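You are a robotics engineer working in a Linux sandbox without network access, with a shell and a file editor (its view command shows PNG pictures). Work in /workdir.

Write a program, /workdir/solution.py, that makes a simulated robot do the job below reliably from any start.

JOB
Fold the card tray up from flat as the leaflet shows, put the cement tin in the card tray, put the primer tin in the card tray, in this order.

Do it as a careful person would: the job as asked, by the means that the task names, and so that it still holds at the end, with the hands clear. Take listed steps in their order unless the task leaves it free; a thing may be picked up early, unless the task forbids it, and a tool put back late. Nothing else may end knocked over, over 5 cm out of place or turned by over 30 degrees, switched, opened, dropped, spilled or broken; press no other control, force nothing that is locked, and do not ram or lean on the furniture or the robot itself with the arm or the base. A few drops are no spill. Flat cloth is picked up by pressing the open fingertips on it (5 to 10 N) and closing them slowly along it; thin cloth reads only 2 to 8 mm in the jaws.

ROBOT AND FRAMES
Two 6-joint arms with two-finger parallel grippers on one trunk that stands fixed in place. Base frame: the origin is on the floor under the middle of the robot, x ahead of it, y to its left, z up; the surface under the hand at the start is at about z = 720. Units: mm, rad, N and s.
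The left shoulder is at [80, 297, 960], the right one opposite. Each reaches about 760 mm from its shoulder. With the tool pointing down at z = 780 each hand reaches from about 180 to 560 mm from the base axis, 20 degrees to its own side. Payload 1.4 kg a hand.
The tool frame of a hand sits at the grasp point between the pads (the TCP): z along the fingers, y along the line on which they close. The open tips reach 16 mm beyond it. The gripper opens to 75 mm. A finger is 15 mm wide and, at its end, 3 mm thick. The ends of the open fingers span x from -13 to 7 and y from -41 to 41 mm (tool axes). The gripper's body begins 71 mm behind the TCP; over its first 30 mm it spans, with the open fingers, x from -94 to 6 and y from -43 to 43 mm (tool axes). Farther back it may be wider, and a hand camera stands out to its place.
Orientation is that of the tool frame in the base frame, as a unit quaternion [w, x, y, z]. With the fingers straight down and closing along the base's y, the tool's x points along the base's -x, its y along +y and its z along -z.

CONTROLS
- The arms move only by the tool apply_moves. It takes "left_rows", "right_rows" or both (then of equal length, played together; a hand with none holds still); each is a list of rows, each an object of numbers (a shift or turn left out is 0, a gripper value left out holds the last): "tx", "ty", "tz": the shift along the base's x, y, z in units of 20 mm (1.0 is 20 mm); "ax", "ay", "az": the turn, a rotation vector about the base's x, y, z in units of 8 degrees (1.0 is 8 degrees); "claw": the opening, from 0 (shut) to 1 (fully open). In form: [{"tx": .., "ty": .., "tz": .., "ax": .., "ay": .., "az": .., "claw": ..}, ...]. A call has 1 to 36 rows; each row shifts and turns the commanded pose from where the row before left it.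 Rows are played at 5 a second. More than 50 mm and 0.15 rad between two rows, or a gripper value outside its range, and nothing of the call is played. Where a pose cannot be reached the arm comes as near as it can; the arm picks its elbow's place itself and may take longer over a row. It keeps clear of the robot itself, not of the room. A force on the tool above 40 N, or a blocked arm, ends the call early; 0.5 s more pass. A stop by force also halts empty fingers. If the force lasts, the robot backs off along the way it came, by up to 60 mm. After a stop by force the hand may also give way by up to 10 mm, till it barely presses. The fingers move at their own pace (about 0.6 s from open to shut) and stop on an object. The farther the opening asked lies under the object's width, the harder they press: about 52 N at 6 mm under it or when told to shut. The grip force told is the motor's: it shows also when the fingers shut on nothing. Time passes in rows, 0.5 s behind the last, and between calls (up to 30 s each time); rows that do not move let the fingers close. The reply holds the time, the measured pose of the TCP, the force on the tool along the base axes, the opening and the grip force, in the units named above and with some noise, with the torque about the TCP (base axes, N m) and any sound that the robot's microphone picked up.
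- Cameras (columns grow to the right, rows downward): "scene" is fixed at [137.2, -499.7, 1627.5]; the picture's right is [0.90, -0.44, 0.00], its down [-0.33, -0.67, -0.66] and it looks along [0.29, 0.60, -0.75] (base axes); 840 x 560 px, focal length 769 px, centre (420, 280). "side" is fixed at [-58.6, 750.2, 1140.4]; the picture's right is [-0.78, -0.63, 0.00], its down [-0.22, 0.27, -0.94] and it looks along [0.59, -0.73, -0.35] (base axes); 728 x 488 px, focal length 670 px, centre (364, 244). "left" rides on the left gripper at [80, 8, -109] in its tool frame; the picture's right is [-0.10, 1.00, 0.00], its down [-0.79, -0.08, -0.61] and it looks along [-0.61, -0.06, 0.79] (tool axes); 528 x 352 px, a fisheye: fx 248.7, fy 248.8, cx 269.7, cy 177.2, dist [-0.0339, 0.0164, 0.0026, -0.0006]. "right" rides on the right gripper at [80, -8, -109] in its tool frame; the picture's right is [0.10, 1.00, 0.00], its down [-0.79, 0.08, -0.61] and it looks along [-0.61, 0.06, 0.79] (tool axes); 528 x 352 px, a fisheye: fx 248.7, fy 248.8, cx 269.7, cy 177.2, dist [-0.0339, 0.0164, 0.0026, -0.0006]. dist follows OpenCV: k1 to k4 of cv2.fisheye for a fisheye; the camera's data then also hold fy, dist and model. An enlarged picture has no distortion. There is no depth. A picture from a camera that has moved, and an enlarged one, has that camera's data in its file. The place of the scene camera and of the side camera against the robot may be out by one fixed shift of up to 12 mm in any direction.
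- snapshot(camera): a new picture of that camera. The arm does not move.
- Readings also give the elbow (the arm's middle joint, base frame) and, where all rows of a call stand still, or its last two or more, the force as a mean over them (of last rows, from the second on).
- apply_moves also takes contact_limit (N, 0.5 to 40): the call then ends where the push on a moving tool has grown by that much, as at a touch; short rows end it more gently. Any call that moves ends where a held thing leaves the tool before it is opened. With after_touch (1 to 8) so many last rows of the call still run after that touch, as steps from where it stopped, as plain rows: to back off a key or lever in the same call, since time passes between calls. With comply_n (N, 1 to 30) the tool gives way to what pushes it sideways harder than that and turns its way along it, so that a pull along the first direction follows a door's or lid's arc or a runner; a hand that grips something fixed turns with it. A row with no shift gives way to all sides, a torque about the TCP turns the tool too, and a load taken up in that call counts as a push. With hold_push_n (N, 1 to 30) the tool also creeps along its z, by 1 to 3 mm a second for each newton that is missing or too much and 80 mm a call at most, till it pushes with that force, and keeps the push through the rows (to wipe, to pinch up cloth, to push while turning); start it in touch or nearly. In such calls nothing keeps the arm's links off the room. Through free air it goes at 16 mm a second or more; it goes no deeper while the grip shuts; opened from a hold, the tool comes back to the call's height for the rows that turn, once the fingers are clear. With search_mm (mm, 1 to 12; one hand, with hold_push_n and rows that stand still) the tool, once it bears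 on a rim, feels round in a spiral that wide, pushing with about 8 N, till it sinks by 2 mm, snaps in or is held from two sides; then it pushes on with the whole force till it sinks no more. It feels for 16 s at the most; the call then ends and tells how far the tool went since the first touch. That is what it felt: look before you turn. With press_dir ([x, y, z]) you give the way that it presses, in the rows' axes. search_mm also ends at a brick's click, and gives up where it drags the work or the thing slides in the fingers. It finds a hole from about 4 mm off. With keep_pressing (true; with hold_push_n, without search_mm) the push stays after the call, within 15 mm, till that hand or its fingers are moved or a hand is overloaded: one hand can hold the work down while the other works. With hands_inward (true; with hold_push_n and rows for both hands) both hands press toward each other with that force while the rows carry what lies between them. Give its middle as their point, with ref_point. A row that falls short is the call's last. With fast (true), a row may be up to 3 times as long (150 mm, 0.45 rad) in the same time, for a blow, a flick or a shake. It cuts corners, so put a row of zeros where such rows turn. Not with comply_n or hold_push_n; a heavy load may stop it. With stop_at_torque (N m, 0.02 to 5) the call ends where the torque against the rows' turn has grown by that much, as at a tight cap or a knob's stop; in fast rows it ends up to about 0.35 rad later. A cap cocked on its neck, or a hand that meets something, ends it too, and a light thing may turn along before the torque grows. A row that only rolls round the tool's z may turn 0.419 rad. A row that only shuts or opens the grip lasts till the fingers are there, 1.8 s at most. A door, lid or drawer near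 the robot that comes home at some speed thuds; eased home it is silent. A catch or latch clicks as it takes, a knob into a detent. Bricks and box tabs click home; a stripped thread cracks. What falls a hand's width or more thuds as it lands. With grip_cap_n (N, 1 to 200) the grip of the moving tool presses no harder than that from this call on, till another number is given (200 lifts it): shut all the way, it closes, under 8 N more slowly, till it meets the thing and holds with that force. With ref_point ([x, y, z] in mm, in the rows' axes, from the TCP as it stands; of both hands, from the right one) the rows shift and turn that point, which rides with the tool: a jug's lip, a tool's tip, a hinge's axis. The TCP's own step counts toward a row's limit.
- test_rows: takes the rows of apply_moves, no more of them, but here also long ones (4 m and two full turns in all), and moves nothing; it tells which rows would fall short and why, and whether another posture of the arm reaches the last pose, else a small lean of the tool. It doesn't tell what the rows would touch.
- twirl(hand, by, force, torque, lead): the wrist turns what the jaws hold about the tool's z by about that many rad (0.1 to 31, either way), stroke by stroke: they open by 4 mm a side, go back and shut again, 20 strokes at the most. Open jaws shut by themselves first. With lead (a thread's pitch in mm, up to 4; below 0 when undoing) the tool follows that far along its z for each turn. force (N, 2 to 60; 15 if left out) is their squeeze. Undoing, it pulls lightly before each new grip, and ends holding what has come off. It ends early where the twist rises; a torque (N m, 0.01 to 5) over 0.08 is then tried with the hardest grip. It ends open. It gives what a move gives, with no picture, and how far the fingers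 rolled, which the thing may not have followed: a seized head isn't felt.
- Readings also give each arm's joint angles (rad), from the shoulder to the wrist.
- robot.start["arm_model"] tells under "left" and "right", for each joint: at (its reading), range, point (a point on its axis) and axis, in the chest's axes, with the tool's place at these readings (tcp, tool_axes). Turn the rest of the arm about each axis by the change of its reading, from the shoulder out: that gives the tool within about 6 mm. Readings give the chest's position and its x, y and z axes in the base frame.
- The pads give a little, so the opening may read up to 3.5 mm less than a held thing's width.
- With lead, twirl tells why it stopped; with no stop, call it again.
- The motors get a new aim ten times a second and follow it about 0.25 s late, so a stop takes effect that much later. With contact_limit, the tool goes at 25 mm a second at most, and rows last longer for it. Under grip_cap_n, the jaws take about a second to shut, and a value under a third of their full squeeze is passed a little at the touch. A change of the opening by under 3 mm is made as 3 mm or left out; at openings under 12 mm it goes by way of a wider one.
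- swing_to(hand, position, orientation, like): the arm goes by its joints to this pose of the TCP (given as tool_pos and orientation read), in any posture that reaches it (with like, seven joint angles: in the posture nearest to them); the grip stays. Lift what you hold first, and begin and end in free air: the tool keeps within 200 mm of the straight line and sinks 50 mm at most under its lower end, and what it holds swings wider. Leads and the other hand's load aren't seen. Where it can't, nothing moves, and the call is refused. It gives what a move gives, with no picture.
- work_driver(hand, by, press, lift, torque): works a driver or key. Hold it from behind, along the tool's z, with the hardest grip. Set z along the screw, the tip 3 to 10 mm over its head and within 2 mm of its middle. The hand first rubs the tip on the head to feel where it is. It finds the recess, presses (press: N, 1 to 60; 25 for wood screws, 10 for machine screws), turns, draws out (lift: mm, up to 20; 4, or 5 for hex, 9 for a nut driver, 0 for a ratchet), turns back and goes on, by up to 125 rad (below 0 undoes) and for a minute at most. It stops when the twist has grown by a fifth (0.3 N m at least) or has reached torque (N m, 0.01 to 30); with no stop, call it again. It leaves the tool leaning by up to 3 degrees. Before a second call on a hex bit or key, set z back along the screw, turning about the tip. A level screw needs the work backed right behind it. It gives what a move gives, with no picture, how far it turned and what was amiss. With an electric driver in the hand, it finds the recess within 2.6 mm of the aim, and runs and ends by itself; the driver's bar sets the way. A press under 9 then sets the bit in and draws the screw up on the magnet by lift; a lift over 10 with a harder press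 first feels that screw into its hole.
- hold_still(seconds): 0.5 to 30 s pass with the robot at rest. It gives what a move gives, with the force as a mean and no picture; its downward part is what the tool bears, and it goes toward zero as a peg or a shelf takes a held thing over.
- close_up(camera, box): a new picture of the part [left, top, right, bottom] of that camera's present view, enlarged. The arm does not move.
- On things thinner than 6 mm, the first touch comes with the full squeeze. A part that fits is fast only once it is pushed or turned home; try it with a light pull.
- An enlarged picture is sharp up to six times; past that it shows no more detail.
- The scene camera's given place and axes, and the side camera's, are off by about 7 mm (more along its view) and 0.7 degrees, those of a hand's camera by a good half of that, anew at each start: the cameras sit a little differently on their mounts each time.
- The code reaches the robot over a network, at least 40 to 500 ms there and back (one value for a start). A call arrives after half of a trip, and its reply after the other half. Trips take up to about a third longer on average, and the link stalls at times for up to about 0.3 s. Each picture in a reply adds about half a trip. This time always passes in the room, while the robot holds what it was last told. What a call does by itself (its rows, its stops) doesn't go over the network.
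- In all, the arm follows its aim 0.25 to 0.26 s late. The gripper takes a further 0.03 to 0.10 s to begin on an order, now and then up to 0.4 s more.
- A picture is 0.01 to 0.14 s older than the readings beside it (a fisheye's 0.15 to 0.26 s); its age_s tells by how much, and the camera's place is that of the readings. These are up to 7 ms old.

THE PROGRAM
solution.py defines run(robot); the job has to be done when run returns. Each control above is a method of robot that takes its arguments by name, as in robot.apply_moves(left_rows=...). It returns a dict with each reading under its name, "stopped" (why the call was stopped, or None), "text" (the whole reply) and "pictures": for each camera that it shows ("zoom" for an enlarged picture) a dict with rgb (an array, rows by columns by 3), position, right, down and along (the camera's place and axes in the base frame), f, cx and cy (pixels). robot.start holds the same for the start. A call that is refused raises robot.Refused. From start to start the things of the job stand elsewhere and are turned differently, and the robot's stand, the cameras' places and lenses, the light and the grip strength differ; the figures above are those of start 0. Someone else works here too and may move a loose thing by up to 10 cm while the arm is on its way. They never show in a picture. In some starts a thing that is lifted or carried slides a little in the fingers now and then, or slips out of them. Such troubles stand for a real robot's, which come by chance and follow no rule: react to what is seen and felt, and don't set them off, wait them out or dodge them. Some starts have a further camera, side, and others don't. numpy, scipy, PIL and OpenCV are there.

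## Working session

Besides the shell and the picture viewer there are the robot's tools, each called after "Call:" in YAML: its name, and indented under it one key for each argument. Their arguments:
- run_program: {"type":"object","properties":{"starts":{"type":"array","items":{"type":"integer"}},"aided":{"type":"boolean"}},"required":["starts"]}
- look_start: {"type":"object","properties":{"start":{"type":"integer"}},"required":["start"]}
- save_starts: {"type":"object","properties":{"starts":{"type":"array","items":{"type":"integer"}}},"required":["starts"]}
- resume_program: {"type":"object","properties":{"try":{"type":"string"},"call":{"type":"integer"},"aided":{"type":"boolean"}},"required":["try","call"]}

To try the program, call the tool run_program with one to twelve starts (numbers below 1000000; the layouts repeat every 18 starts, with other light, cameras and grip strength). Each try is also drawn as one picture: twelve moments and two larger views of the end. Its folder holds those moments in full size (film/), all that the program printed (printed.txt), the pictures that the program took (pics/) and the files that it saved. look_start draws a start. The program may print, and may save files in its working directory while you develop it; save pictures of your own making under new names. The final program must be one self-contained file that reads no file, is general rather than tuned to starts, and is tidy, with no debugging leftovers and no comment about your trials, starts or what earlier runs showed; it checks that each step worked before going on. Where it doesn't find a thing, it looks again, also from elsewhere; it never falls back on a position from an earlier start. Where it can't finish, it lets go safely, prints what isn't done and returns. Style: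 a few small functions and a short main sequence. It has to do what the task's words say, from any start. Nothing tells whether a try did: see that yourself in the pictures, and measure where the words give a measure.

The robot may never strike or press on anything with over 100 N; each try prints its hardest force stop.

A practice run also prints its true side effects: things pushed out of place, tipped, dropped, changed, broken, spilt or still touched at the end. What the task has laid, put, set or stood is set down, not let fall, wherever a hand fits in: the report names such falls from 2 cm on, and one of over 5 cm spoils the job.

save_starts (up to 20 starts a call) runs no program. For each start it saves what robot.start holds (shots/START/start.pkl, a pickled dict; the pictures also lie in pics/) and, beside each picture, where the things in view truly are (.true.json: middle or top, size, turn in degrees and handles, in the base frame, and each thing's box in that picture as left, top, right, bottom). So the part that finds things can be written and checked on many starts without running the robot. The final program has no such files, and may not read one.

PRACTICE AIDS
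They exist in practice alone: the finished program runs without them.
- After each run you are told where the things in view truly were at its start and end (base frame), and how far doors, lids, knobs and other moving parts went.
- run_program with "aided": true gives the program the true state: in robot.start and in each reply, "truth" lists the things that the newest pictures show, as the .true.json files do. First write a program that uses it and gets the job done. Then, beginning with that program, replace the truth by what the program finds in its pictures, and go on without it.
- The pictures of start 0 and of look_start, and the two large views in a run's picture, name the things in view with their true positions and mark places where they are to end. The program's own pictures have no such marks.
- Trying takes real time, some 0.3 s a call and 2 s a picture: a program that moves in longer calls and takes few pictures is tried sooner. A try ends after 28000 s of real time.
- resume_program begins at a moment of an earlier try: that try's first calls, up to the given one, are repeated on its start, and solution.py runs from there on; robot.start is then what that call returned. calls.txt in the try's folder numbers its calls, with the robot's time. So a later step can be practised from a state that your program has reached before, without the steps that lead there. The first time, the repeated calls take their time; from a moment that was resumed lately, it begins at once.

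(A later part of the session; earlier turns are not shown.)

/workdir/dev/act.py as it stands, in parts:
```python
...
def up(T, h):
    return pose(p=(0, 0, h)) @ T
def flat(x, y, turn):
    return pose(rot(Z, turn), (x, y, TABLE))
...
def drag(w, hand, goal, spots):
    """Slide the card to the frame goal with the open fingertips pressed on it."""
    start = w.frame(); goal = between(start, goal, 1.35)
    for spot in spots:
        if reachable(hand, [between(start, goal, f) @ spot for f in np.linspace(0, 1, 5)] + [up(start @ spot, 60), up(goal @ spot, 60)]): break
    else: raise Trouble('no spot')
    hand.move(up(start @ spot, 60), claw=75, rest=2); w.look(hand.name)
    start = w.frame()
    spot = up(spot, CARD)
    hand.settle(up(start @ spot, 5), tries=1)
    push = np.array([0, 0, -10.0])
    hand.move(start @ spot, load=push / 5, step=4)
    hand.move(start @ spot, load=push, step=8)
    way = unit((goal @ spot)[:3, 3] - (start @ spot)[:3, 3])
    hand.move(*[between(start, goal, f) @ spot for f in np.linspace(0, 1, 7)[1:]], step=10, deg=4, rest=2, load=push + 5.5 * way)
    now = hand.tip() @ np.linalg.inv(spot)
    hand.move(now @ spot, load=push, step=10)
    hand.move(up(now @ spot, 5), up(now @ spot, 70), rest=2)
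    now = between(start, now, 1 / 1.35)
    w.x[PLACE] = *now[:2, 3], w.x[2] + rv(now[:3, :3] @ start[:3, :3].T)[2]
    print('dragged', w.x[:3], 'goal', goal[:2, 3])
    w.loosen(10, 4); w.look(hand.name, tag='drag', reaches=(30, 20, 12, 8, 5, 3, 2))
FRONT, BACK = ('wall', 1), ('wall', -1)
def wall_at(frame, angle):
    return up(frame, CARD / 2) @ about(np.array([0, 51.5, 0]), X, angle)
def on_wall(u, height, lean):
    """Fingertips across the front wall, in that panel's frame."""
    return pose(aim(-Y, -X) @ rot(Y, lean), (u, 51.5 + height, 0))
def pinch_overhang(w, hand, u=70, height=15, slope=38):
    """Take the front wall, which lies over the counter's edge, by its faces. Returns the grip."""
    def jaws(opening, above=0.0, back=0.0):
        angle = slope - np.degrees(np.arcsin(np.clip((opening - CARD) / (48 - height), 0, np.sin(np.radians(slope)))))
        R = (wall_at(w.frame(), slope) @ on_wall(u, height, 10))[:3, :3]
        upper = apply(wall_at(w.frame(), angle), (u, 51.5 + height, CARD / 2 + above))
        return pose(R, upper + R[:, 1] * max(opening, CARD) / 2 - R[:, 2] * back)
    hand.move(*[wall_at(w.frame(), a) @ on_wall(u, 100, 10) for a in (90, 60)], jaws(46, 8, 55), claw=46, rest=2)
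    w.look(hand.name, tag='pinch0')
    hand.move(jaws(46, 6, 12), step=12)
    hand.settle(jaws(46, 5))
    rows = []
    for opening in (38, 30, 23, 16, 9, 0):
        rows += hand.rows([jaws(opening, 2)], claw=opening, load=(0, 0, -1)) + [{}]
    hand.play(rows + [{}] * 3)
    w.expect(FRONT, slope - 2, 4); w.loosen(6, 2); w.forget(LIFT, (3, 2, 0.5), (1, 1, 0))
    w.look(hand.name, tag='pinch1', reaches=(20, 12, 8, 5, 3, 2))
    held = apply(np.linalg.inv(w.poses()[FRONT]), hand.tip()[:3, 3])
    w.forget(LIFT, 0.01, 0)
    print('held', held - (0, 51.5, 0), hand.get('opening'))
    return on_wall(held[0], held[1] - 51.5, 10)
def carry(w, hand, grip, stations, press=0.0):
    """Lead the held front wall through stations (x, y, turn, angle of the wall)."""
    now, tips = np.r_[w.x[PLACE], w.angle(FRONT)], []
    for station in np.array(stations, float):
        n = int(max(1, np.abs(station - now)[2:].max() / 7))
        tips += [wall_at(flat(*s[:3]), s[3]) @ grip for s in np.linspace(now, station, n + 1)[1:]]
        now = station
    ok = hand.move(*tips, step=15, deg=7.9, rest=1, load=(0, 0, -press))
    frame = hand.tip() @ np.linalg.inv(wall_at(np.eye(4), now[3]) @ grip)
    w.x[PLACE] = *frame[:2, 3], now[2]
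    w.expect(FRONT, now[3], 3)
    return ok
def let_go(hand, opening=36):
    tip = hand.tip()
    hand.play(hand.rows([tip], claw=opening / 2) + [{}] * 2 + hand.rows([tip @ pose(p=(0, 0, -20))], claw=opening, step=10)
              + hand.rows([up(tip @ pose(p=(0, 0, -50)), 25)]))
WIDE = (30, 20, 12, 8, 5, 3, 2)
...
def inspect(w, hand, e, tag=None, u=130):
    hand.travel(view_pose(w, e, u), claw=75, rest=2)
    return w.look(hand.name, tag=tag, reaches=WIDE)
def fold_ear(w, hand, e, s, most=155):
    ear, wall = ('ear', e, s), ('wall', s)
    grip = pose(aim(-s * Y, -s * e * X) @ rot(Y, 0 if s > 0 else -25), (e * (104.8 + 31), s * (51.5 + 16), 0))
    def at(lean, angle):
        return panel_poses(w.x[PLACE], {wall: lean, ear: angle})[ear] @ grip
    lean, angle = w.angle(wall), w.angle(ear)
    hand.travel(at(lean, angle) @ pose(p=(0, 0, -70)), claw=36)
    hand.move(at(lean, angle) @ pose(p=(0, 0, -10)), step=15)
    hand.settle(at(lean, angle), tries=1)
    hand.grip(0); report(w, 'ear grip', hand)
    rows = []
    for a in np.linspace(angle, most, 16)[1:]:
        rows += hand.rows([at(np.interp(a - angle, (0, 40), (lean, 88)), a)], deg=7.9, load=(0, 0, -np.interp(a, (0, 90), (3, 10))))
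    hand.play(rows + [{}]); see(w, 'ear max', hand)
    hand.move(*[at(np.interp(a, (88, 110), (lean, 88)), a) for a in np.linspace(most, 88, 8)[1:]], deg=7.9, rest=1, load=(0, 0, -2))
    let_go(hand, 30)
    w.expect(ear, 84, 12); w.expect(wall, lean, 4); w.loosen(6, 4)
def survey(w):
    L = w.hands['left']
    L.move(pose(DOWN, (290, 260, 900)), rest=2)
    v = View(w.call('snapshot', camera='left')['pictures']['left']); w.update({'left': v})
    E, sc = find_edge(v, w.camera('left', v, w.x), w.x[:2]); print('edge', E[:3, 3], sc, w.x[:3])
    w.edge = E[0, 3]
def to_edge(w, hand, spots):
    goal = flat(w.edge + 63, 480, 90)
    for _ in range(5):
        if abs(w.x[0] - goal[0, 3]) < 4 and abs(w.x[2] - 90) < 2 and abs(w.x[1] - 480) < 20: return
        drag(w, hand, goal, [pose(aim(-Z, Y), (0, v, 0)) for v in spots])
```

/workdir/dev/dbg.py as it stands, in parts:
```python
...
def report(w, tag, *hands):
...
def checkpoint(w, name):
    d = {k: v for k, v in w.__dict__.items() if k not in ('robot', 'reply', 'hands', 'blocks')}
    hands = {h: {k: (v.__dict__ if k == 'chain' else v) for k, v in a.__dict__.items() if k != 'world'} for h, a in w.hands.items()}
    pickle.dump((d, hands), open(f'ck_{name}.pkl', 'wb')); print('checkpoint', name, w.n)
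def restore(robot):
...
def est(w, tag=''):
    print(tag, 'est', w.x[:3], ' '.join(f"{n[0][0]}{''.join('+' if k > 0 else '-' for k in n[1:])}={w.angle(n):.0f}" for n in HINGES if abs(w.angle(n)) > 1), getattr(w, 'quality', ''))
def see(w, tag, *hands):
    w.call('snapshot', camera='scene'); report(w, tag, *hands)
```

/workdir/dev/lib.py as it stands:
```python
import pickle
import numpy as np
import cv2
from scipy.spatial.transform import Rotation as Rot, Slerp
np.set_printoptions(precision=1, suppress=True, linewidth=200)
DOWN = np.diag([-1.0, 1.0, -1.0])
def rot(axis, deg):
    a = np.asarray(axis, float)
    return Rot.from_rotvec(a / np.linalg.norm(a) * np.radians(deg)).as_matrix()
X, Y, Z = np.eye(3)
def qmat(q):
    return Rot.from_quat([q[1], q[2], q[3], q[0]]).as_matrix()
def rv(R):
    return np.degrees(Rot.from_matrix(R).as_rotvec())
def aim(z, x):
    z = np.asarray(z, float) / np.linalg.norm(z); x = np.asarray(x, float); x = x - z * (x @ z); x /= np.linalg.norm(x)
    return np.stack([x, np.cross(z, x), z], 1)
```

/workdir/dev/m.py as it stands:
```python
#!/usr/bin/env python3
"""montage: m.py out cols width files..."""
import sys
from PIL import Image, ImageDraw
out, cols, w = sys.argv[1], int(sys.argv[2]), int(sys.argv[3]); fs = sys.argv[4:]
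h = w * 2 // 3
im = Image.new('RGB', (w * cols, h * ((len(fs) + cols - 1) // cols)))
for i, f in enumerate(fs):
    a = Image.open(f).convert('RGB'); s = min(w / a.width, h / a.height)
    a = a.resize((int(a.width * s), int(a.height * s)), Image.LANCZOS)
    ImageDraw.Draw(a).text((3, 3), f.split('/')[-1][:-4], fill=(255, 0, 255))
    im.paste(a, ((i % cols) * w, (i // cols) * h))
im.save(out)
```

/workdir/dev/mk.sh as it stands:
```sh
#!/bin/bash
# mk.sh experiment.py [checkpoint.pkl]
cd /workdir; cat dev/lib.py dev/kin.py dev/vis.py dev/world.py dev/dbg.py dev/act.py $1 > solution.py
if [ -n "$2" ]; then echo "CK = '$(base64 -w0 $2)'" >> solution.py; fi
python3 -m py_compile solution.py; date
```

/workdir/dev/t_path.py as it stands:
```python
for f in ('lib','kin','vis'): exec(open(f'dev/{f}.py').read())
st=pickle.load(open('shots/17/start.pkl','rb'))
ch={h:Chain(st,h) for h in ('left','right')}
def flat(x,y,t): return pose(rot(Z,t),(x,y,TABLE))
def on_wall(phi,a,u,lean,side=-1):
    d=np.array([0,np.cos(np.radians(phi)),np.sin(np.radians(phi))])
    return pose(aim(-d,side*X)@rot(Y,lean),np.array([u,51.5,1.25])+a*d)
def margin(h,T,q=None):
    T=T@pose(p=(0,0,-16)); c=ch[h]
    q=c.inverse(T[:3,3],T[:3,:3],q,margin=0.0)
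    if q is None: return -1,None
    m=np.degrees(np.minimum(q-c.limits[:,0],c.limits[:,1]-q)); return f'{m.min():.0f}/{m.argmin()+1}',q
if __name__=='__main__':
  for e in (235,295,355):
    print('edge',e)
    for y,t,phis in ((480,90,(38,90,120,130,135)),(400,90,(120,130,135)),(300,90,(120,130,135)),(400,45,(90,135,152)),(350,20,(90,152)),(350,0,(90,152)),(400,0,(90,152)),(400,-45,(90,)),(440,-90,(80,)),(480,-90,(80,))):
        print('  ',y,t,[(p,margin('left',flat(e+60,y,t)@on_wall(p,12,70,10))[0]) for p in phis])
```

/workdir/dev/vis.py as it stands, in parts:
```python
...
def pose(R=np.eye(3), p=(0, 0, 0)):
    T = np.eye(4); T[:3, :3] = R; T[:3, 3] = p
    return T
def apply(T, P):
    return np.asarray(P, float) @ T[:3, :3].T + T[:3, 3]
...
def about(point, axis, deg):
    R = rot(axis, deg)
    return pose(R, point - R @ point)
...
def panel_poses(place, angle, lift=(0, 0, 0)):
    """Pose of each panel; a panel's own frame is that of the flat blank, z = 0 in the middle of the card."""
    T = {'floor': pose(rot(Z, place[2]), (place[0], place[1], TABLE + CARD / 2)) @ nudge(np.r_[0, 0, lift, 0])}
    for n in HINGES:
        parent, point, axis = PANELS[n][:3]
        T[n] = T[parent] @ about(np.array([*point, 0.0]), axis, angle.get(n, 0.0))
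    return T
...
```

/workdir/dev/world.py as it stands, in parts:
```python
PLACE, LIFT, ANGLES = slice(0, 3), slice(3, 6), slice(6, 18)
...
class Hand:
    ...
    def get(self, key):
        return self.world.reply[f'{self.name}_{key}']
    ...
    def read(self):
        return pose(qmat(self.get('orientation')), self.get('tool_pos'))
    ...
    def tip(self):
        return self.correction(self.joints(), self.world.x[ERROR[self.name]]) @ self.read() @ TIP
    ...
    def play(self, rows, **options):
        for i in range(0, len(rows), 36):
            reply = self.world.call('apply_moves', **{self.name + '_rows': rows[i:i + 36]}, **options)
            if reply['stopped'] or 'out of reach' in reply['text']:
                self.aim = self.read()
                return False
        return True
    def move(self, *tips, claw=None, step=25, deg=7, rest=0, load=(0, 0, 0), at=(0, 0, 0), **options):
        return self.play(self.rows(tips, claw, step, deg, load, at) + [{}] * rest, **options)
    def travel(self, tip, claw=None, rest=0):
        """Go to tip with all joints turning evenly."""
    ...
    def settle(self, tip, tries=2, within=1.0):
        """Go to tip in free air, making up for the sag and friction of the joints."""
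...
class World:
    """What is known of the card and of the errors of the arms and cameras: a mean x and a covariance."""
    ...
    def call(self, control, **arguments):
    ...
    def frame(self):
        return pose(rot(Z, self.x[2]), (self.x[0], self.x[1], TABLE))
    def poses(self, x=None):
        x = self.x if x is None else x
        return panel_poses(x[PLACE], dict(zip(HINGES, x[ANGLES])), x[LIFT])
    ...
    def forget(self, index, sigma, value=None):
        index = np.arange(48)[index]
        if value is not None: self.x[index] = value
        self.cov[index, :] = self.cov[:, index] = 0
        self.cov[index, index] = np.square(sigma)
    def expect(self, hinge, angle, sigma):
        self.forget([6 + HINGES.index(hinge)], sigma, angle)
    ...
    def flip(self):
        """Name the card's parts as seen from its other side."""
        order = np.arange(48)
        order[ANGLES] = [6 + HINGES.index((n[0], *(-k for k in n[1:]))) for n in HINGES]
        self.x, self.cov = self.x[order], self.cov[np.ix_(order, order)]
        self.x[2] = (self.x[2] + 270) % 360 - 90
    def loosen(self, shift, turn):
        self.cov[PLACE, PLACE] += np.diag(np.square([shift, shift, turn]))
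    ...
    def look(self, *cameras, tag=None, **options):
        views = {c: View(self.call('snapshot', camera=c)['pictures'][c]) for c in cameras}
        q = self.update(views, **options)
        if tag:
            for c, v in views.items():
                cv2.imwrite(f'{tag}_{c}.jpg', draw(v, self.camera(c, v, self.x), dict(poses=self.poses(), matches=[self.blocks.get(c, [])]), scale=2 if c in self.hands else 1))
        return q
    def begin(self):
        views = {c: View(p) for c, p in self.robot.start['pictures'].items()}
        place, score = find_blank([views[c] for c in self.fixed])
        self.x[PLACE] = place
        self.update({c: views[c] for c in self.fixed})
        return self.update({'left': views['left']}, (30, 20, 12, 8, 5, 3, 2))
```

```bash
cd /workdir/runs/025_start17; head -12 printed.txt; sed -n '12,24p' log.txt; grep -n "^8[3-9]\|^9[0-2]" log.txt; python3 ../../dev/m.py ../../dev/t.png 2 700 pinch1_left.jpg A_left.jpg B_left.jpg ear1_left.jpg
```

```text
edge [253.2 267.6 720. ] 0.44847283 [428.2 266.8  89. ]
dragged [319.1 482.5  90.1] goal [277.  554.6]
  STOP stopped in row 10 (left hand): the held thing left the tool; the commanded pose is now the measured one
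held [75.1 15.5  1.9] 8.8
pinched [321.0, 466.0, 725.0] -88.0 t3 bw=1 fw=15 | l [75.1 63.  12.2] z[ -9. -46. -33.] F[-2.  1.  2.] o8.8
  STOP stopped in row 7 (left hand): the held thing left the tool; the commanded pose is now the measured one
f152 [320.0, 453.0, 727.0] 135.0 t4 bw=3 fw=133 lbe=1 lfe=-2 low=1 | l [76.4 35.2 10.7] z[ -8.  50. -26.] F[-5. -3. 22.] o12.0
  STOP stopped in row 5 (left hand): the held thing left the tool; the commanded pose is now the measured one
released [300.0, 463.0, 722.0] 95.0 t0 bw=1 fw=73 lbe=1 lfe=1 | l [-48.2  -5.6 101.2] z[  0.  -0. -57.] F[ 0.  0. -1.] o74.9
 est [307.1 468.7  94.6] w-=76 {'left': (123, 232)}
dragged [317.4 481.6  90.7] goal [319.4 484. ]
dragged [309.7 477.7  90.2] goal [315.7 479.4]
16 l 4 [ 33.1  -3.6 -28.    0.9   0.1   0.1] [] {} -> [221.8 547.9 716.5] [ 44.  -9. -35.] F [0. 0. 2.] o 46.0 0.0 
17 l 2 [ 9.3 -1.7 -8.5  0.   0.   0. ] [] {} -> [230.5 546.7 707.3] [ 44.  -9. -35.] F [-0.  1.  1.] o 46.0 0.1 
18 l 2 [ 3.3 -3.7  1.9 -0.2 -0.4  0.6] [] {} -> [234.9 539.7 707.1] [ 45.  -9. -34.] F [ 0.  1. -0.] o 46.0 0.1 
19 l 2 [-1.   3.1  2.4  0.6  0.3  0.1] [] {} -> [234.8 543.  709.7] [ 45.  -9. -35.] F [-1.  1. -1.] o 46.0 0.0 
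20 l 15 [17.   0.8 19.4  0.4  0.9 -0.1] [38, 30, 23, 16, 9, 0] {} -> [250.5 543.2 732.2] [ 46.  -9. -33.] F [-2.  1.  2.] o 8.8 9.7 stopped in row 10 (left hand): the held thing left the tool;
22 l 12 [39.6  7.1 -3.8  0.9 74.9 -0.2] [] {} -> [274.1 545.2 745.4] [-19. -11. -53.] F [ 0. -1.  8.] o 9.9 8.6 
23 l 33 [ 127.3 -170.8   11.3    1.2  -27.8 -136.3] [] {} -> [276.4 546.6 742.4] [  6. -10. -56.] F [-0. -1.  0.] o 9.1 2.8 stopped in row 7 (left hand): the held thing left the tool; 
24 l 27 [ 109.4 -121.9  -62.8   48.5  -33.4 -138.2] [] {} -> [409.9 443.  730.7] [ 30.  42. -26.] F [-5. -3. 22.] o 12.0 31.7 
26 l 13 [ 38.4  30.   55.1 -44.8  42.1   4.1] [] {} -> [408.1 448.8 728.6] [ 23.  37. -38.] F [ 0. -1. -1.] o 9.9 1.9 stopped in row 5 (left hand): the held thing left the tool; 
27 l 18 [-32.1 -35.9  16.5 -37.2  40.  -42.6] [] {} -> [367.7 405.2 734.6] [ -6.  10. -56.] F [ 0. -0. -1.] o 8.8 0.7 
28 l 9 [ 4.  -8.1 72.5 -0.1  0.2  0.9] [18, 36] {} -> [372.5 398.2 805.9] [ -7.  10. -56.] F [-0. -0. -2.] o 35.9 0.0 
29 l 6 [-62.1  24.3  11.2 -10.   -6.3   0. ] [75] {} -> [314.4 420.5 819.5] [ -0.   0. -57.] F [ 0.  0. -1.] o 74.9 0.2 
31 l 16 [-22.2  44.6 -40.9   2.2   0.4  94.6] [75] {} -> [291.7 466.7 781.9] [  0.   0. -57.] F [ 0.  0. -0.] o 74.9 0.1 
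65:83 l 4 [ 33.1  -1.2 -26.6   0.6   0.    0.1] [] {} -> [227.8 554.  716.4] [ 45.  -9. -35.] F [-1.  0.  1.] o 45.8 0.0 
66:84 l 2 [ 9.4 -1.7 -8.5  0.   0.   0. ] [] {} -> [237.  551.2 707.3] [ 45.  -9. -35.] F [-0. -0.  0.] o 45.8 0.0 
67:85 l 2 [ 1.2 -0.6  2.1 -0.2  0.3  0.3] [] {} -> [238.7 548.5 707.3] [ 45.  -9. -35.] F [-1.  0. -1.] o 45.8 0.1 
68:86 l 2 [-0.6  2.   2.1  0.7 -0.  -0.2] [] {} -> [238.2 548.9 708.7] [ 45.  -9. -35.] F [ 0.  0. -1.] o 45.8 0.1 
69:87 l 15 [17.   0.6 19.4  0.4  0.9 -0.1] [38, 30, 23, 16, 9, 0] {} -> [259.7 551.6 737.2] [ 46.  -9. -33.] F [-1.  1.  1.] o 8.3 9.3 
70:89 l 12 [47.8  5.9  5.6  1.7 70.4 -0.7] [] {} -> [283.6 554.3 742.2] [-18.  -9. -53.] F [-3. -2.  5.] o 7.8 7.8 
71:90 l 19 [  -2.  -182.7   10.4   -0.7  -23.2   -0.1] [] {} -> [290.6 374.1 742.8] [  5. -10. -56.] F [-0.  2. -0.] o 2.1 41.9 
72:91 l 7 [ 46.3  12.  -30.4   3.1  36.9   2.2] [] {} -> [308.  375.2 736.1] [-34. -10. -45.] F [-5. -1.  9.] o 2.1 41.9 
```

View /workdir/dev/t.png

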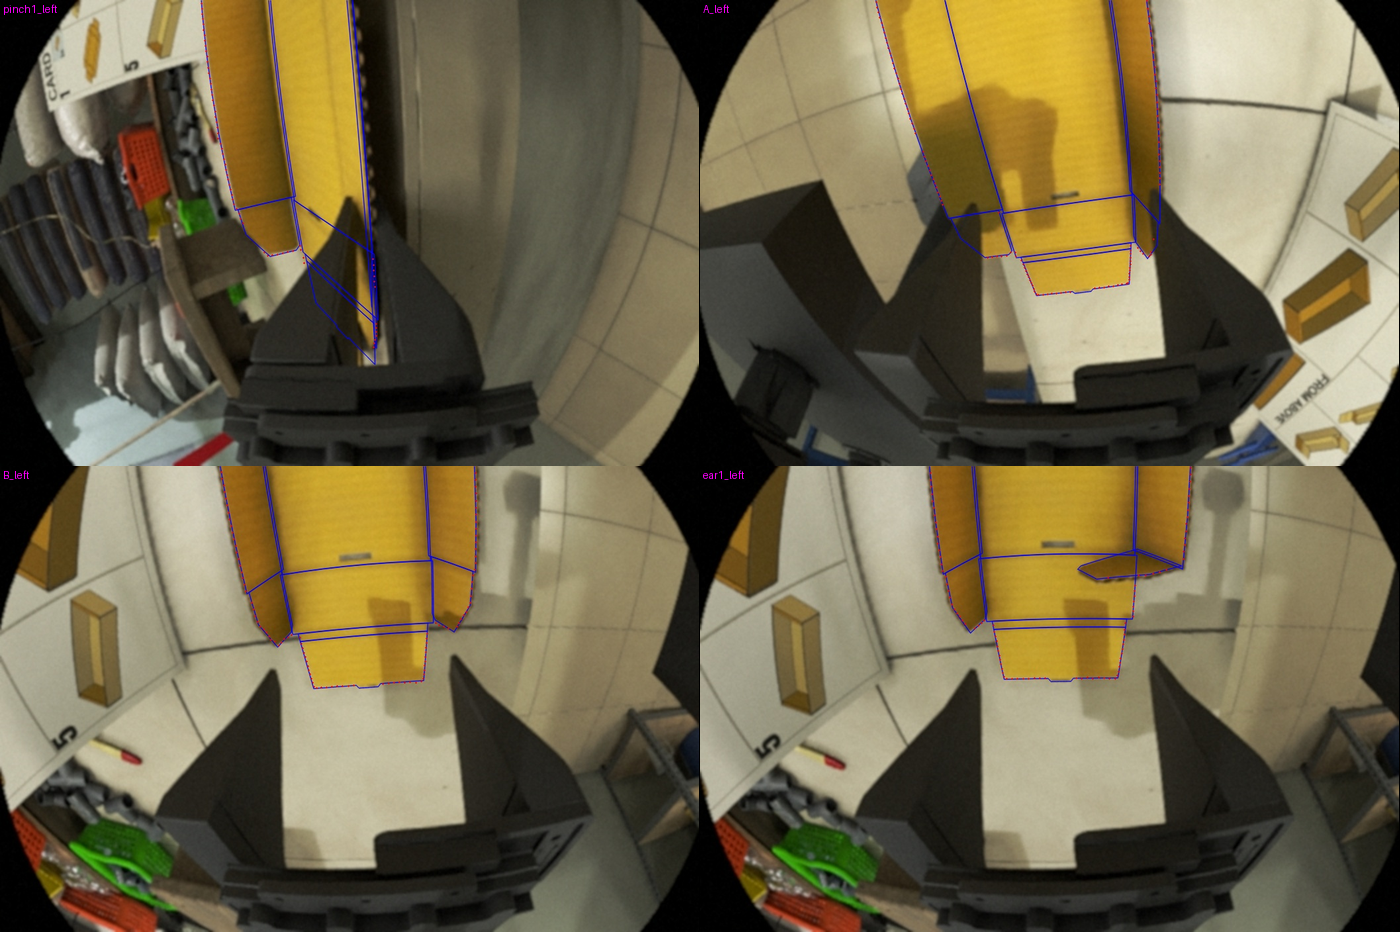

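```bash
cd /workdir
cat > dev/t_path2.py <<'E'
exec(open('dev/t_path.py').read().split("if __name__")[0])
def mm(T):
    s=margin('left',T)[0]
    return (-1,0) if s==-1 else tuple(int(a) for a in s.split('/'))
def ear(x,y,e,s,lean,phi):
    grip = pose(aim(-s * Y, -s * e * X) @ rot(Y, lean), (e * (104.8 + 35), s * (51.5 + 18), 0))
    at=lambda a,p: panel_poses((x,y,90),{('wall',s):p,('ear',e,s):a})['ear',e,s]@grip
    return min([mm(at(0,phi)@pose(p=(0,0,-50)))]+[mm(at(a,88)) for a in (0,40,80,120,155)]+[mm(at(88,phi)@pose(p=(0,0,-50)))])
for x in (380,400,420):
  for y in (270,300,330):
    print(x,y,'front',[ear(x,y,e,1,0,75) for e in (1,-1)],'back',{l:[ear(x,y,e,-1,l,90) for e in (1,-1)] for l in (-15,-25)})
E
python3 dev/t_path2.py
```

```text
380 270 front [(35, 3), (41, 6)] back {-15: [(8, 6), (0, 6)], -25: [(1, 6), (-1, 0)]}
380 300 front [(40, 3), (40, 3)] back {-15: [(4, 6), (4, 6)], -25: [(-1, 0), (-1, 0)]}
380 330 front [(41, 6), (35, 3)] back {-15: [(0, 6), (8, 6)], -25: [(-1, 0), (1, 6)]}
400 270 front [(38, 3), (42, 6)] back {-15: [(9, 6), (2, 6)], -25: [(3, 6), (-1, 0)]}
400 300 front [(43, 3), (43, 3)] back {-15: [(5, 6), (5, 6)], -25: [(-1, 0), (-1, 0)]}
400 330 front [(42, 6), (38, 3)] back {-15: [(2, 6), (9, 6)], -25: [(-1, 0), (3, 6)]}
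420 270 front [(42, 3), (42, 6)] back {-15: [(10, 6), (3, 6)], -25: [(4, 6), (-1, 0)]}
420 300 front [(47, 3), (47, 3)] back {-15: [(6, 6), (6, 6)], -25: [(0, 6), (0, 6)]}
420 330 front [(42, 6), (42, 3)] back {-15: [(3, 6), (10, 6)], -25: [(-1, 0), (4, 6)]}
```

```bash
cd /workdir; python3 - <<'E'
s=open('dev/act.py').read()
a=s.index("def pinch_overhang"); b=s.index("def carry")
s=s[:a]+'''def pinch_overhang(w, hand, u=70, slope=38):
    """Take the front wall, which lies over the counter's edge, by its faces. Returns the grip."""
    def jaws(below=0.0, back=0.0):
        R = (wall_at(w.frame(), slope) @ on_wall(u, 0, 10))[:3, :3]
        return pose(R, apply(w.frame(), (u, 50.5, 10.5))) @ pose(p=(0, below, -back))
    hand.travel(wall_at(w.frame(), 90) @ on_wall(u, 100, 10), claw=75)
    hand.move(wall_at(w.frame(), 60) @ on_wall(u, 90, 10), jaws(12, 60), rest=2)
    w.look(hand.name, tag='pinch0')
    hand.move(jaws(12, 5), step=15)
    hand.settle(jaws(4))
    hand.move(jaws(), step=5)
    hand.grip(0, 60)
    w.x[:2] = apply(w.frame(), (0, -13, 0))[:2]
    w.expect(FRONT, slope - 2, 4); w.loosen(6, 2); w.forget(LIFT, (3, 2, 0.5), (1, 1, 0))
    w.look(hand.name, tag='pinch1', reaches=WIDE)
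    held = apply(np.linalg.inv(w.poses()[FRONT]), hand.tip()[:3, 3])
    w.forget(LIFT, 0.01, 0)
    print('held', held - (0, 51.5, 0), hand.get('opening'), hand.get('gripper_force'))
    return on_wall(held[0], held[1] - 51.5, 10)
def take(w, hand, target, opening=40):
    """Bring the open fingers down over a standing panel, and shut them on it. target() is the fingertips' pose."""
    hand.travel(target() @ pose(p=(0, 0, -65)), claw=opening, rest=2)
    w.look(hand.name)
    hand.move(target() @ pose(p=(0, 0, -10)), step=15)
    hand.settle(target(), tries=1)
    hand.grip(0, 60)
def take_wall(w, hand, u, lean):
    grip = on_wall(u, 17, lean)
    take(w, hand, lambda: wall_at(w.frame(), w.angle(FRONT)) @ grip)
    return grip
def shift_tray(w, hand, x, y, turn):
    rest = w.angle(FRONT)
    grip = take_wall(w, hand, 0, 0)
    carry(w, hand, grip, [(x, y, turn, rest + 3)])
    let_go(hand); w.loosen(6, 3); w.expect(FRONT, rest, 3)
'''+s[b:]
a=s.index("def fold_ear"); b=s.index("def survey")
s=s[:a]+'''def fold_ear(w, hand, e, s, most=158):
    ear, wall = ('ear', e, s), ('wall', s)
    grip = pose(aim(-s * Y, -s * e * X) @ rot(Y, 0 if s > 0 else -20), (e * (104.8 + (31 if s > 0 else 36)), s * (51.5 + 17), 0))
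    def at(lean, angle):
        return panel_poses(w.x[PLACE], {wall: lean, ear: angle})[ear] @ grip
    rest, angle = w.angle(wall), w.angle(ear)
    lean = rest if s > 0 else 86
    take(w, hand, lambda: at(lean, angle)); report(w, 'ear grip', hand)
    rows = []
    for a in np.linspace(angle, most, 16)[1:]:
        rows += hand.rows([at(np.interp(a - angle, (0, 40), (lean, 88)), a)], deg=7.9, load=(0, 0, -np.interp(a, (0, 90), (3, 10))))
    hand.play(rows + [{}]); see(w, 'ear max', hand)
    hand.move(*[at(np.interp(a, (88, 110), (lean, 88)), a) for a in np.linspace(most, 88, 8)[1:]], deg=7.9, rest=1, load=(0, 0, -2))
    let_go(hand, 30)
    w.expect(ear, 84, 12); w.expect(wall, rest, 4); w.loosen(6, 4)
'''+s[b:]
s=s.replace("goal = flat(w.edge + 63, 480, 90)","goal = flat(w.edge + 42, 480, 90)").replace("abs(w.x[0] - goal[0, 3]) < 4 and abs(w.x[2] - 90) < 2 and","abs(w.x[0] - goal[0, 3]) < 10 and abs(w.x[2] - 90) < 4 and")
s=s.replace("push + 5.5 * way","push + 5 * way")
open('dev/act.py','w').write(s)
E
cat > dev/e14.py <<'E'
def run(robot):
    w = World(robot); w.begin(); L = w.hands['left']
    survey(w); e = w.edge; x2 = max(390, e + 70)
    to_edge(w, L, (0, 30, 60))
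    g = pinch_overhang(w, L); report(w, 'pinched', L)
    carry(w, L, g, [(e + 70, 480, 90, 45)], 1)
    carry(w, L, g, [(*w.x[:3], 112)], 5)
    carry(w, L, g, [(*w.x[:3], 85), (e + 20, 440, 45, 85), (e + 10, 380, 0, 85), (e + 63, 400, -45, 90)], 2)
    carry(w, L, g, [(*w.x[:3], 154)], 10); see(w, 'f152', L)
    carry(w, L, g, [(*w.x[:3], 84)], 1)
    carry(w, L, g, [(e + 42, 480, -90, 84)], 0)
    let_go(L); w.loosen(6, 3); w.expect(FRONT, 78, 8); w.flip()
    inspect(w, L, -1, 'A', 60); report(w, 'released', L); est(w)
    to_edge(w, L, (15, 30, 60)); checkpoint(w, 'A')
    g = pinch_overhang(w, L); report(w, 'pinched', L)
    carry(w, L, g, [(e + 70, 480, 90, 45)], 1)
    carry(w, L, g, [(*w.x[:3], 110)], 5)
    carry(w, L, g, [(*w.x[:3], 85), (e + 70, 300, 90, 85)], 2)
    carry(w, L, g, [(*w.x[:3], 128)], 8); see(w, 'f128', L)
    carry(w, L, g, [(*w.x[:3], 85), (x2, 380, 82, 72)], 1)
    let_go(L); w.loosen(6, 3); w.expect(FRONT, 68, 8)
    inspect(w, L, -1, 'B'); report(w, 'released', L); est(w); checkpoint(w, 'B')
    for end in (-1, 1):
        for s in (-1, 1):
            fold_ear(w, L, end, s); inspect(w, L, end, f'ear{end}{s}'); report(w, 'ear', L); est(w)
        if end < 0:
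            shift_tray(w, L, x2, 240, 98); inspect(w, L, 1); report(w, 'shifted', L)
    checkpoint(w, 'ears')
E
dev/mk.sh dev/e14.py
```

```text
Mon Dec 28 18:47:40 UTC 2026
```

Call:
run_program:
  starts: [17]
  aided: true

```text
start 17: the program ran to its end; ended at 230 s after 109 calls; force stops 0; side effects: none; picture: runs/026_start17/film.png
truly, at the start (base frame, mm): card tray middle [421.0, 262.0, 721.0], turned -91.0 degrees; cement tin middle [475.0, -132.0, 764.0], turned 69.0 degrees; card tray inside top [425.0, 262.0, 723.0], turned -91.0 degrees; primer tin middle [382.0, -96.0, 764.0], turned 69.0 degrees; blue t-shirt middle [463.0, -406.0, 765.0], its own corners (two of the hem, then the upper outer ends) [[563.0, -450.0, 722.0], [530.0, -431.0, 721.0], [560.0, -366.0, 750.0], [560.0, -381.0, 724.0]], the middle of its top edge [405.0, -384.0, 798.0], 12% lying open; card tray front wall middle [345.0, 263.0, 721.0], turned to -0.0 degrees (shut 90.0, open 0.0); card tray right front ear middle [345.0, 136.0, 721.0], turned to 0.0 degrees (shut 90.0, open 0.0); card tray right outer wall middle [419.0, 129.0, 721.0], turned to 0.0 degrees (shut 90.0, open 0.0); card tray right wall top middle [418.0, 102.0, 721.0], turned to -0.0 degrees (shut 90.0, open 0.0); card tray left front ear middle [349.0, 390.0, 721.0], turned to 0.0 degrees (shut 90.0, open 0.0); card tray right inner wall middle [418.0, 75.0, 721.0], turned to -0.0 degrees (shut 90.0, open 0.0); card tray back wall middle [497.0, 260.0, 721.0], turned to -0.0 degrees (shut 90.0, open 0.0); card tray right back ear middle [493.0, 133.0, 721.0], turned to 0.0 degrees (shut 90.0, open 0.0); card tray left outer wall middle [423.0, 394.0, 721.0], turned to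 0.0 degrees (shut 90.0, open 0.0); card tray left wall top middle [424.0, 421.0, 721.0], turned to -0.0 degrees (shut 90.0, open 0.0); card tray left back ear middle [497.0, 387.0, 721.0], turned to 0.0 degrees (shut 90.0, open 0.0)
truly, at the end (base frame, mm): card tray middle [404.0, 220.0, 721.0], turned 106.0 degrees; cement tin middle [475.0, -132.0, 764.0], turned 69.0 degrees; card tray inside top [400.0, 219.0, 723.0], turned 106.0 degrees; primer tin middle [382.0, -96.0, 764.0], turned 69.0 degrees; card tray right front ear middle [408.0, 336.0, 749.0], turned to 76.3 degrees (shut 90.0, open 0.0); card tray right back ear middle [334.0, 313.0, 751.0], turned to 80.8 degrees (shut 90.0, open 0.0); card tray right outer wall middle [367.0, 348.0, 722.0], turned to 0.8 degrees (shut 90.0, open 0.0); card tray right wall top middle [359.0, 374.0, 722.0], turned to 0.1 degrees (shut 90.0, open 0.0); card tray right inner wall middle [352.0, 399.0, 723.0], turned to 0.1 degrees (shut 90.0, open 0.0); card tray front wall middle [459.0, 236.0, 745.0], turned to 75.0 degrees (shut 90.0, open 0.0); card tray back wall middle [344.0, 203.0, 743.0], turned to 65.4 degrees (shut 90.0, open 0.0); blue t-shirt middle [463.0, -406.0, 765.0], its own corners (two of the hem, then the upper outer ends) [[563.0, -450.0, 722.0], [530.0, -431.0, 721.0], [560.0, -366.0, 750.0], [560.0, -381.0, 724.0]], the middle of its top edge [405.0, -384.0, 798.0], 12% lying open; card tray left front ear middle [468.0, 126.0, 749.0], turned to 80.2 degrees (shut 90.0, open 0.0); card tray left back ear middle [394.0, 104.0, 751.0], turned to 78.9 degrees (shut 90.0, open 0.0); leaflet middle [630.0, 233.0, 853.0], turned -93.0 degrees; card tray left outer wall middle [440.0, 93.0, 722.0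], turned to 0.2 degrees (shut 90.0, open 0.0)
truly, parts that move: card tray front wall turns from 90 (shut) to 0 (open) degrees: -0 at the start, -0 to 139.2 on the way, 75 at the end; card tray right front ear turns from 90 (shut) to 0 (open) degrees: 0 at the start, -3.8 to 147 on the way, 76.3 at the end; card tray right outer wall turns from 90 (shut) to 0 (open) degrees: 0 at the start, -1 to 1.8 on the way, 0.8 at the end; card tray right wall top turns from 90 (shut) to 0 (open) degrees: -0 at the start, -0 to 0.1 on the way, 0.1 at the end; card tray left front ear turns from 90 (shut) to 0 (open) degrees: 0 at the start, -6.5 to 154.2 on the way, 80.2 at the end; card tray right inner wall turns from 90 (shut) to 0 (open) degrees: -0 at the start, -0 to 0.1 on the way, 0.1 at the end; card tray back wall turns from 90 (shut) to 0 (open) degrees: -0 at the start, -0 to 126.3 on the way, 65.4 at the end; card tray right back ear turns from 90 (shut) to 0 (open) degrees: 0 at the start, -0.2 to 154 on the way, 80.8 at the end
-33.] F[-1.  1.  1.] o2.1
f128 [329.0, 311.0, 722.0] 91.0 t0 bw=126 fw=74 lbe=1 lfe=-1 rfe=-1 | l [74.2 39.4 13.7] z[ -8.  34. -45.] F[-3. -1.  8.] o2.1
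released [387.0, 376.0, 721.0] 81.0 t0 bw=65 fw=74 lbe=0 lfe=-1 rfe=-1 row=1 | l [-124.6   -4.4  102.1] z[ -1.   0. -57.] F[ 2.  0. -0.] o74.9
 est [391.9 381.1  80.5] w+=68 w-=77 {'left': (98, 160)}
checkpoint B 51
ear grip [389.0, 377.0, 724.0] 80.0 t1 bw=65 fw=86 lbe=0 lfe=0 low=1 rfe=-1 | l [-139.5  -51.1   16.6] z[ 20.   4. -54.] F[0. 0. 1.] o2.1
ear max [395.0, 378.0, 722.0] 78.0 t0 bw=65 fw=88 lbe=0 lfe=154 low=1 rfe=-1 | l [-67.5 -36.8  16.9] z[-17.  -6. -54.] F[-1. -1.  9.] o2.1
ear [395.0, 378.0, 721.0] 78.0 t0 bw=65 fw=75 lbe=0 lfe=80 low=1 rfe=-1 | l [-133.3   -0.7   96.8] z[ -0.  -0. -57.] F[-1.  1.  1.] o74.9
 est [399.6 384.1  77.3] w+=68 w-=76 e--=83 {'left': (92, 159)}
ear grip [396.0, 378.0, 722.0] 78.0 t0 bw=67 fw=75 lfe=80 low=0 rfe=-1 | l [-135.9   56.4   16.6] z[  0. -21. -53.] F[-0.  1. -0.] o2.1
ear max [384.0, 382.0, 721.0] 84.0 t0 bw=89 fw=75 lbe=151 lfe=80 low=0 rfe=-1 | l [-76.   42.1  16.1] z[  1.  -0. -57.] F[ 1. -0.  8.] o2.1
ear [383.0, 387.0, 721.0] 83.0 t0 bw=65 fw=74 lbe=79 lfe=80 low=0 rfe=-1 | l [-139.3   -2.1  100.5] z[ -0.  -1. -57.] F[-2. -0.  1.] o74.9
 est [392.  393.3  81.7] w+=68 w-=76 e-+=80 e--=83 {'left': (93, 161)}
shifted [391.0, 235.0, 721.0] 99.0 t0 bw=65 fw=74 lbe=78 lfe=80 rfe=-1 | l [134.7  -3.2  99.3] z[  1.  -0. -57.] F[-1. -1.  1.] o74.9
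ear grip [393.0, 232.0, 724.0] 101.0 t1 bw=65 fw=85 lbe=78 lfe=80 rfe=-2 row=1 | l [138.8 -49.1  16.6] z[-20.   4. -53.] F[ 0.  0. -1.] o2.1
ear max [411.0, 229.0, 722.0] 110.0 t0 bw=65 fw=88 lbe=78 lfe=80 rfe=147 row=1 | l [ 69.6 -35.6  16.9] z[ 17.  -5. -54.] F[-2.  0. 10.] o2.1
ear [414.0, 228.0, 721.0] 109.0 t0 bw=65 fw=75 lbe=78 lfe=80 rfe=76 row=1 | l [139.6  -4.6  97.7] z[  0.   0. -57.] F[ 0. -1.  0.] o74.9
 est [413.6 232.8 108.5] w+=68 w-=76 e+-=79 e-+=80 e--=83 {'left': (96, 157)}
ear grip [414.0, 228.0, 722.0] 108.0 t0 bw=67 fw=75 lbe=78 lfe=80 rfe=76 row=0 | l [136.   55.6  16.4] z[  0. -22. -53.] F[ 0.  0. -1.] o2.1
ear max [406.0, 226.0, 721.0] 106.0 t0 bw=89 fw=75 lbe=78 lfe=80 rbe=154 rfe=76 row=0 | l [78.4 42.8 15.5] z[ -1.  -1. -57.] F[-2.  4.  9.] o2.1
ear [404.0, 220.0, 721.0] 106.0 t0 bw=65 fw=75 lbe=78 lfe=80 rbe=80 rfe=76 row=0 | l [135.3  -5.9 101.5] z[  0.  -1. -57.] F[-1. -1.  0.] o74.6
 est [409.1 226.7 106.3] w+=68 w-=76 e++=83 e+-=79 e-+=80 e--=83 {'left': (91, 160)}
checkpoint ears 109
```

```bash
cd /workdir
cd runs/026_start17; head -9 printed.txt | cut -c1-220;  python3 ../../dev/m.py ../../dev/t.png 2 700 pinch1_left.jpg ear11_left.jpg $(ls pics/*scene.png | sed -n 2p) film/11*
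```

```text
edge [253.2 267.6 720. ] 0.44847283 [428.2 266.8  89. ]
dragged [300.2 482.   89.7] goal [248.7 554.6]
held [73.8 20.3 -0.7] 2.1 59.1
pinched [312.0, 460.0, 724.0] -89.0 t2 bw=2 fw=33 lbe=0 low=0 | l [73.8 68.  16.2] z[ -8. -46. -34.] F[-1.  1.  1.] o2.1
f152 [314.0, 393.0, 729.0] 135.0 t6 bw=5 fw=139 lbe=1 lfe=-6 low=3 rfe=-3 row=-1 | l [74.8 31.4 16.7] z[ -9.  50. -26.] F[-4. -1. 20.] o5.7
released [293.0, 475.0, 721.0] 90.0 t0 bw=1 fw=75 lbe=1 lfe=-1 low=0 rfe=-1 | l [-60.6  -1.8 102.8] z[ -0.   1. -57.] F[ 2.  1. -1.] o74.9
 est [298.8 479.9  89.1] w-=77 {'left': (112, 216)}
checkpoint A 32
held [73.9 17.9 -1.2] 2.1 59.3
```

View /workdir/dev/t.png

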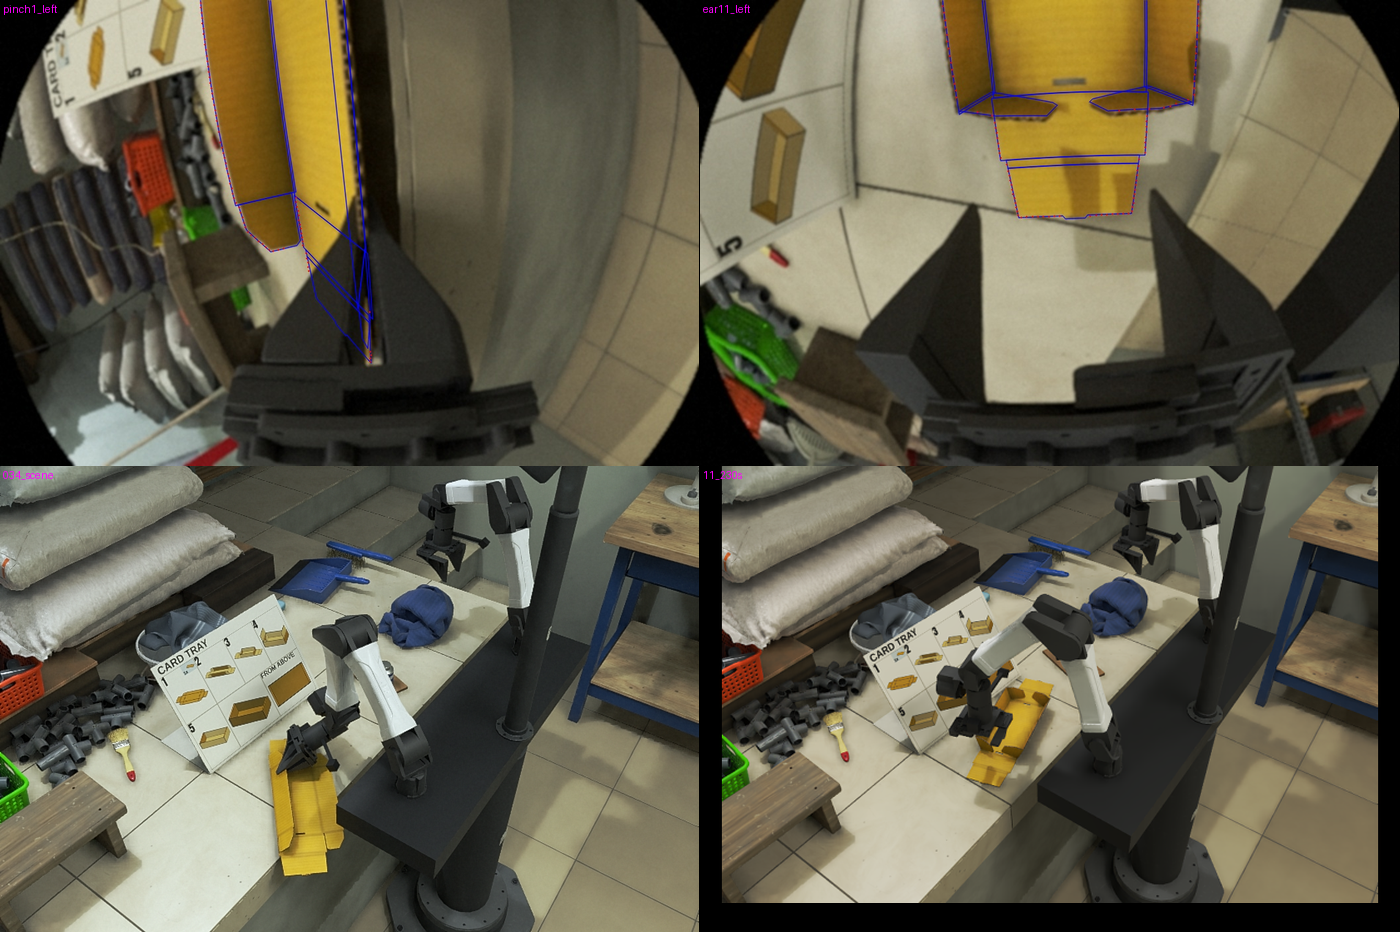

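```bash
cd /workdir
cat >> dev/act.py <<'E'
def at_flap(w, u, h, tilt, opening):
    """The jaws along the tray, with the tip of the leading finger at (u, h)."""
    t = np.radians(tilt)
    return w.frame() @ pose(aim((-np.sin(t), 0, -np.cos(t)), Y), (u + opening / 2 * np.cos(t), 10, h - opening / 2 * np.sin(t)))
def hold(w, R, grip, tilt=0, press=0, angle=90):
    frame = w.frame() @ about(np.array([-108.3, 0, 0]), -Y, tilt)
    return R.move(wall_at(frame, angle) @ grip, step=8, deg=4, rest=1, load=(0, 0, -press))
E
cat > dev/e15.py <<'E'
def run(robot):
    w = restore(robot); L, R = w.hands['left'], w.hands['right']
    L.travel(at_flap(w, 250, 70, 50, 0), claw=0)
    grip = on_wall(-50, 17, -30)
    R.travel(up(wall_at(w.frame(), 80) @ grip, 110), claw=45, rest=2); w.look('right', tag='R0', reaches=WIDE); est(w)
    take(w, R, lambda: wall_at(w.frame(), 75) @ grip); report(w, 'held', R)
    hold(w, R, grip, 0, 4); w.expect(FRONT, 90, 3); w.loosen(3, 2); w.look('right', tag='R1'); est(w); report(w, 'up', R)
    hold(w, R, grip, 10, 2); see(w, 'tilted', R)
    L.move(at_flap(w, 222, 12, 50, 0), step=12); L.settle(at_flap(w, 183, 10, 50, 0), tries=1); L.move(at_flap(w, 178, 24, 50, 0), step=8)
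    hold(w, R, grip, 0, 3); hold(w, R, grip, 0, 12); see(w, 'under', L, R); checkpoint(w, 'under')
    bias = np.zeros(3)
    for u, h, tilt, o, fu, fh in ((168, 45, 50, 10, -1, 1), (150, 64, 50, 25, -1.5, 0.7), (122, 76, 50, 38, -2, 0), (90, 72, 50, 38, -3.5, -1),
                                  (77, 58, 33, 38, -3.5, -2.5), (73, 36, 15, 38, -4, -2), (80, 14, 0, 30, -3, -1)):
        goal = at_flap(w, u, h, tilt, o)
        L.move(pose(p=bias) @ goal, claw=o, step=8, deg=5, rest=1, load=w.frame()[:3, :3] @ (fu, 0, fh))
        miss = goal[:3, 3] - L.tip()[:3, 3]; bias += 0.7 * miss
        see(w, f'{u},{h} miss {miss @ w.frame()[:3, :3]}')
    L.move(pose(p=bias) @ at_flap(w, 100, 12, 0, 10), claw=0, step=5, rest=4, grip_cap_n=20); see(w, 'closed', L, R)
    let_go(L, 30); see(w, 'open', L, R)
E
dev/mk.sh dev/e15.py runs/026_start17/ck_ears.pkl; sed -n '107,112p' runs/026_start17/calls.txt | cut -c1-150
```

```text
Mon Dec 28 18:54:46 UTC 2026
107 226.1 s apply_moves
108 229.9 s apply_moves
109 230.0 s snapshot
```

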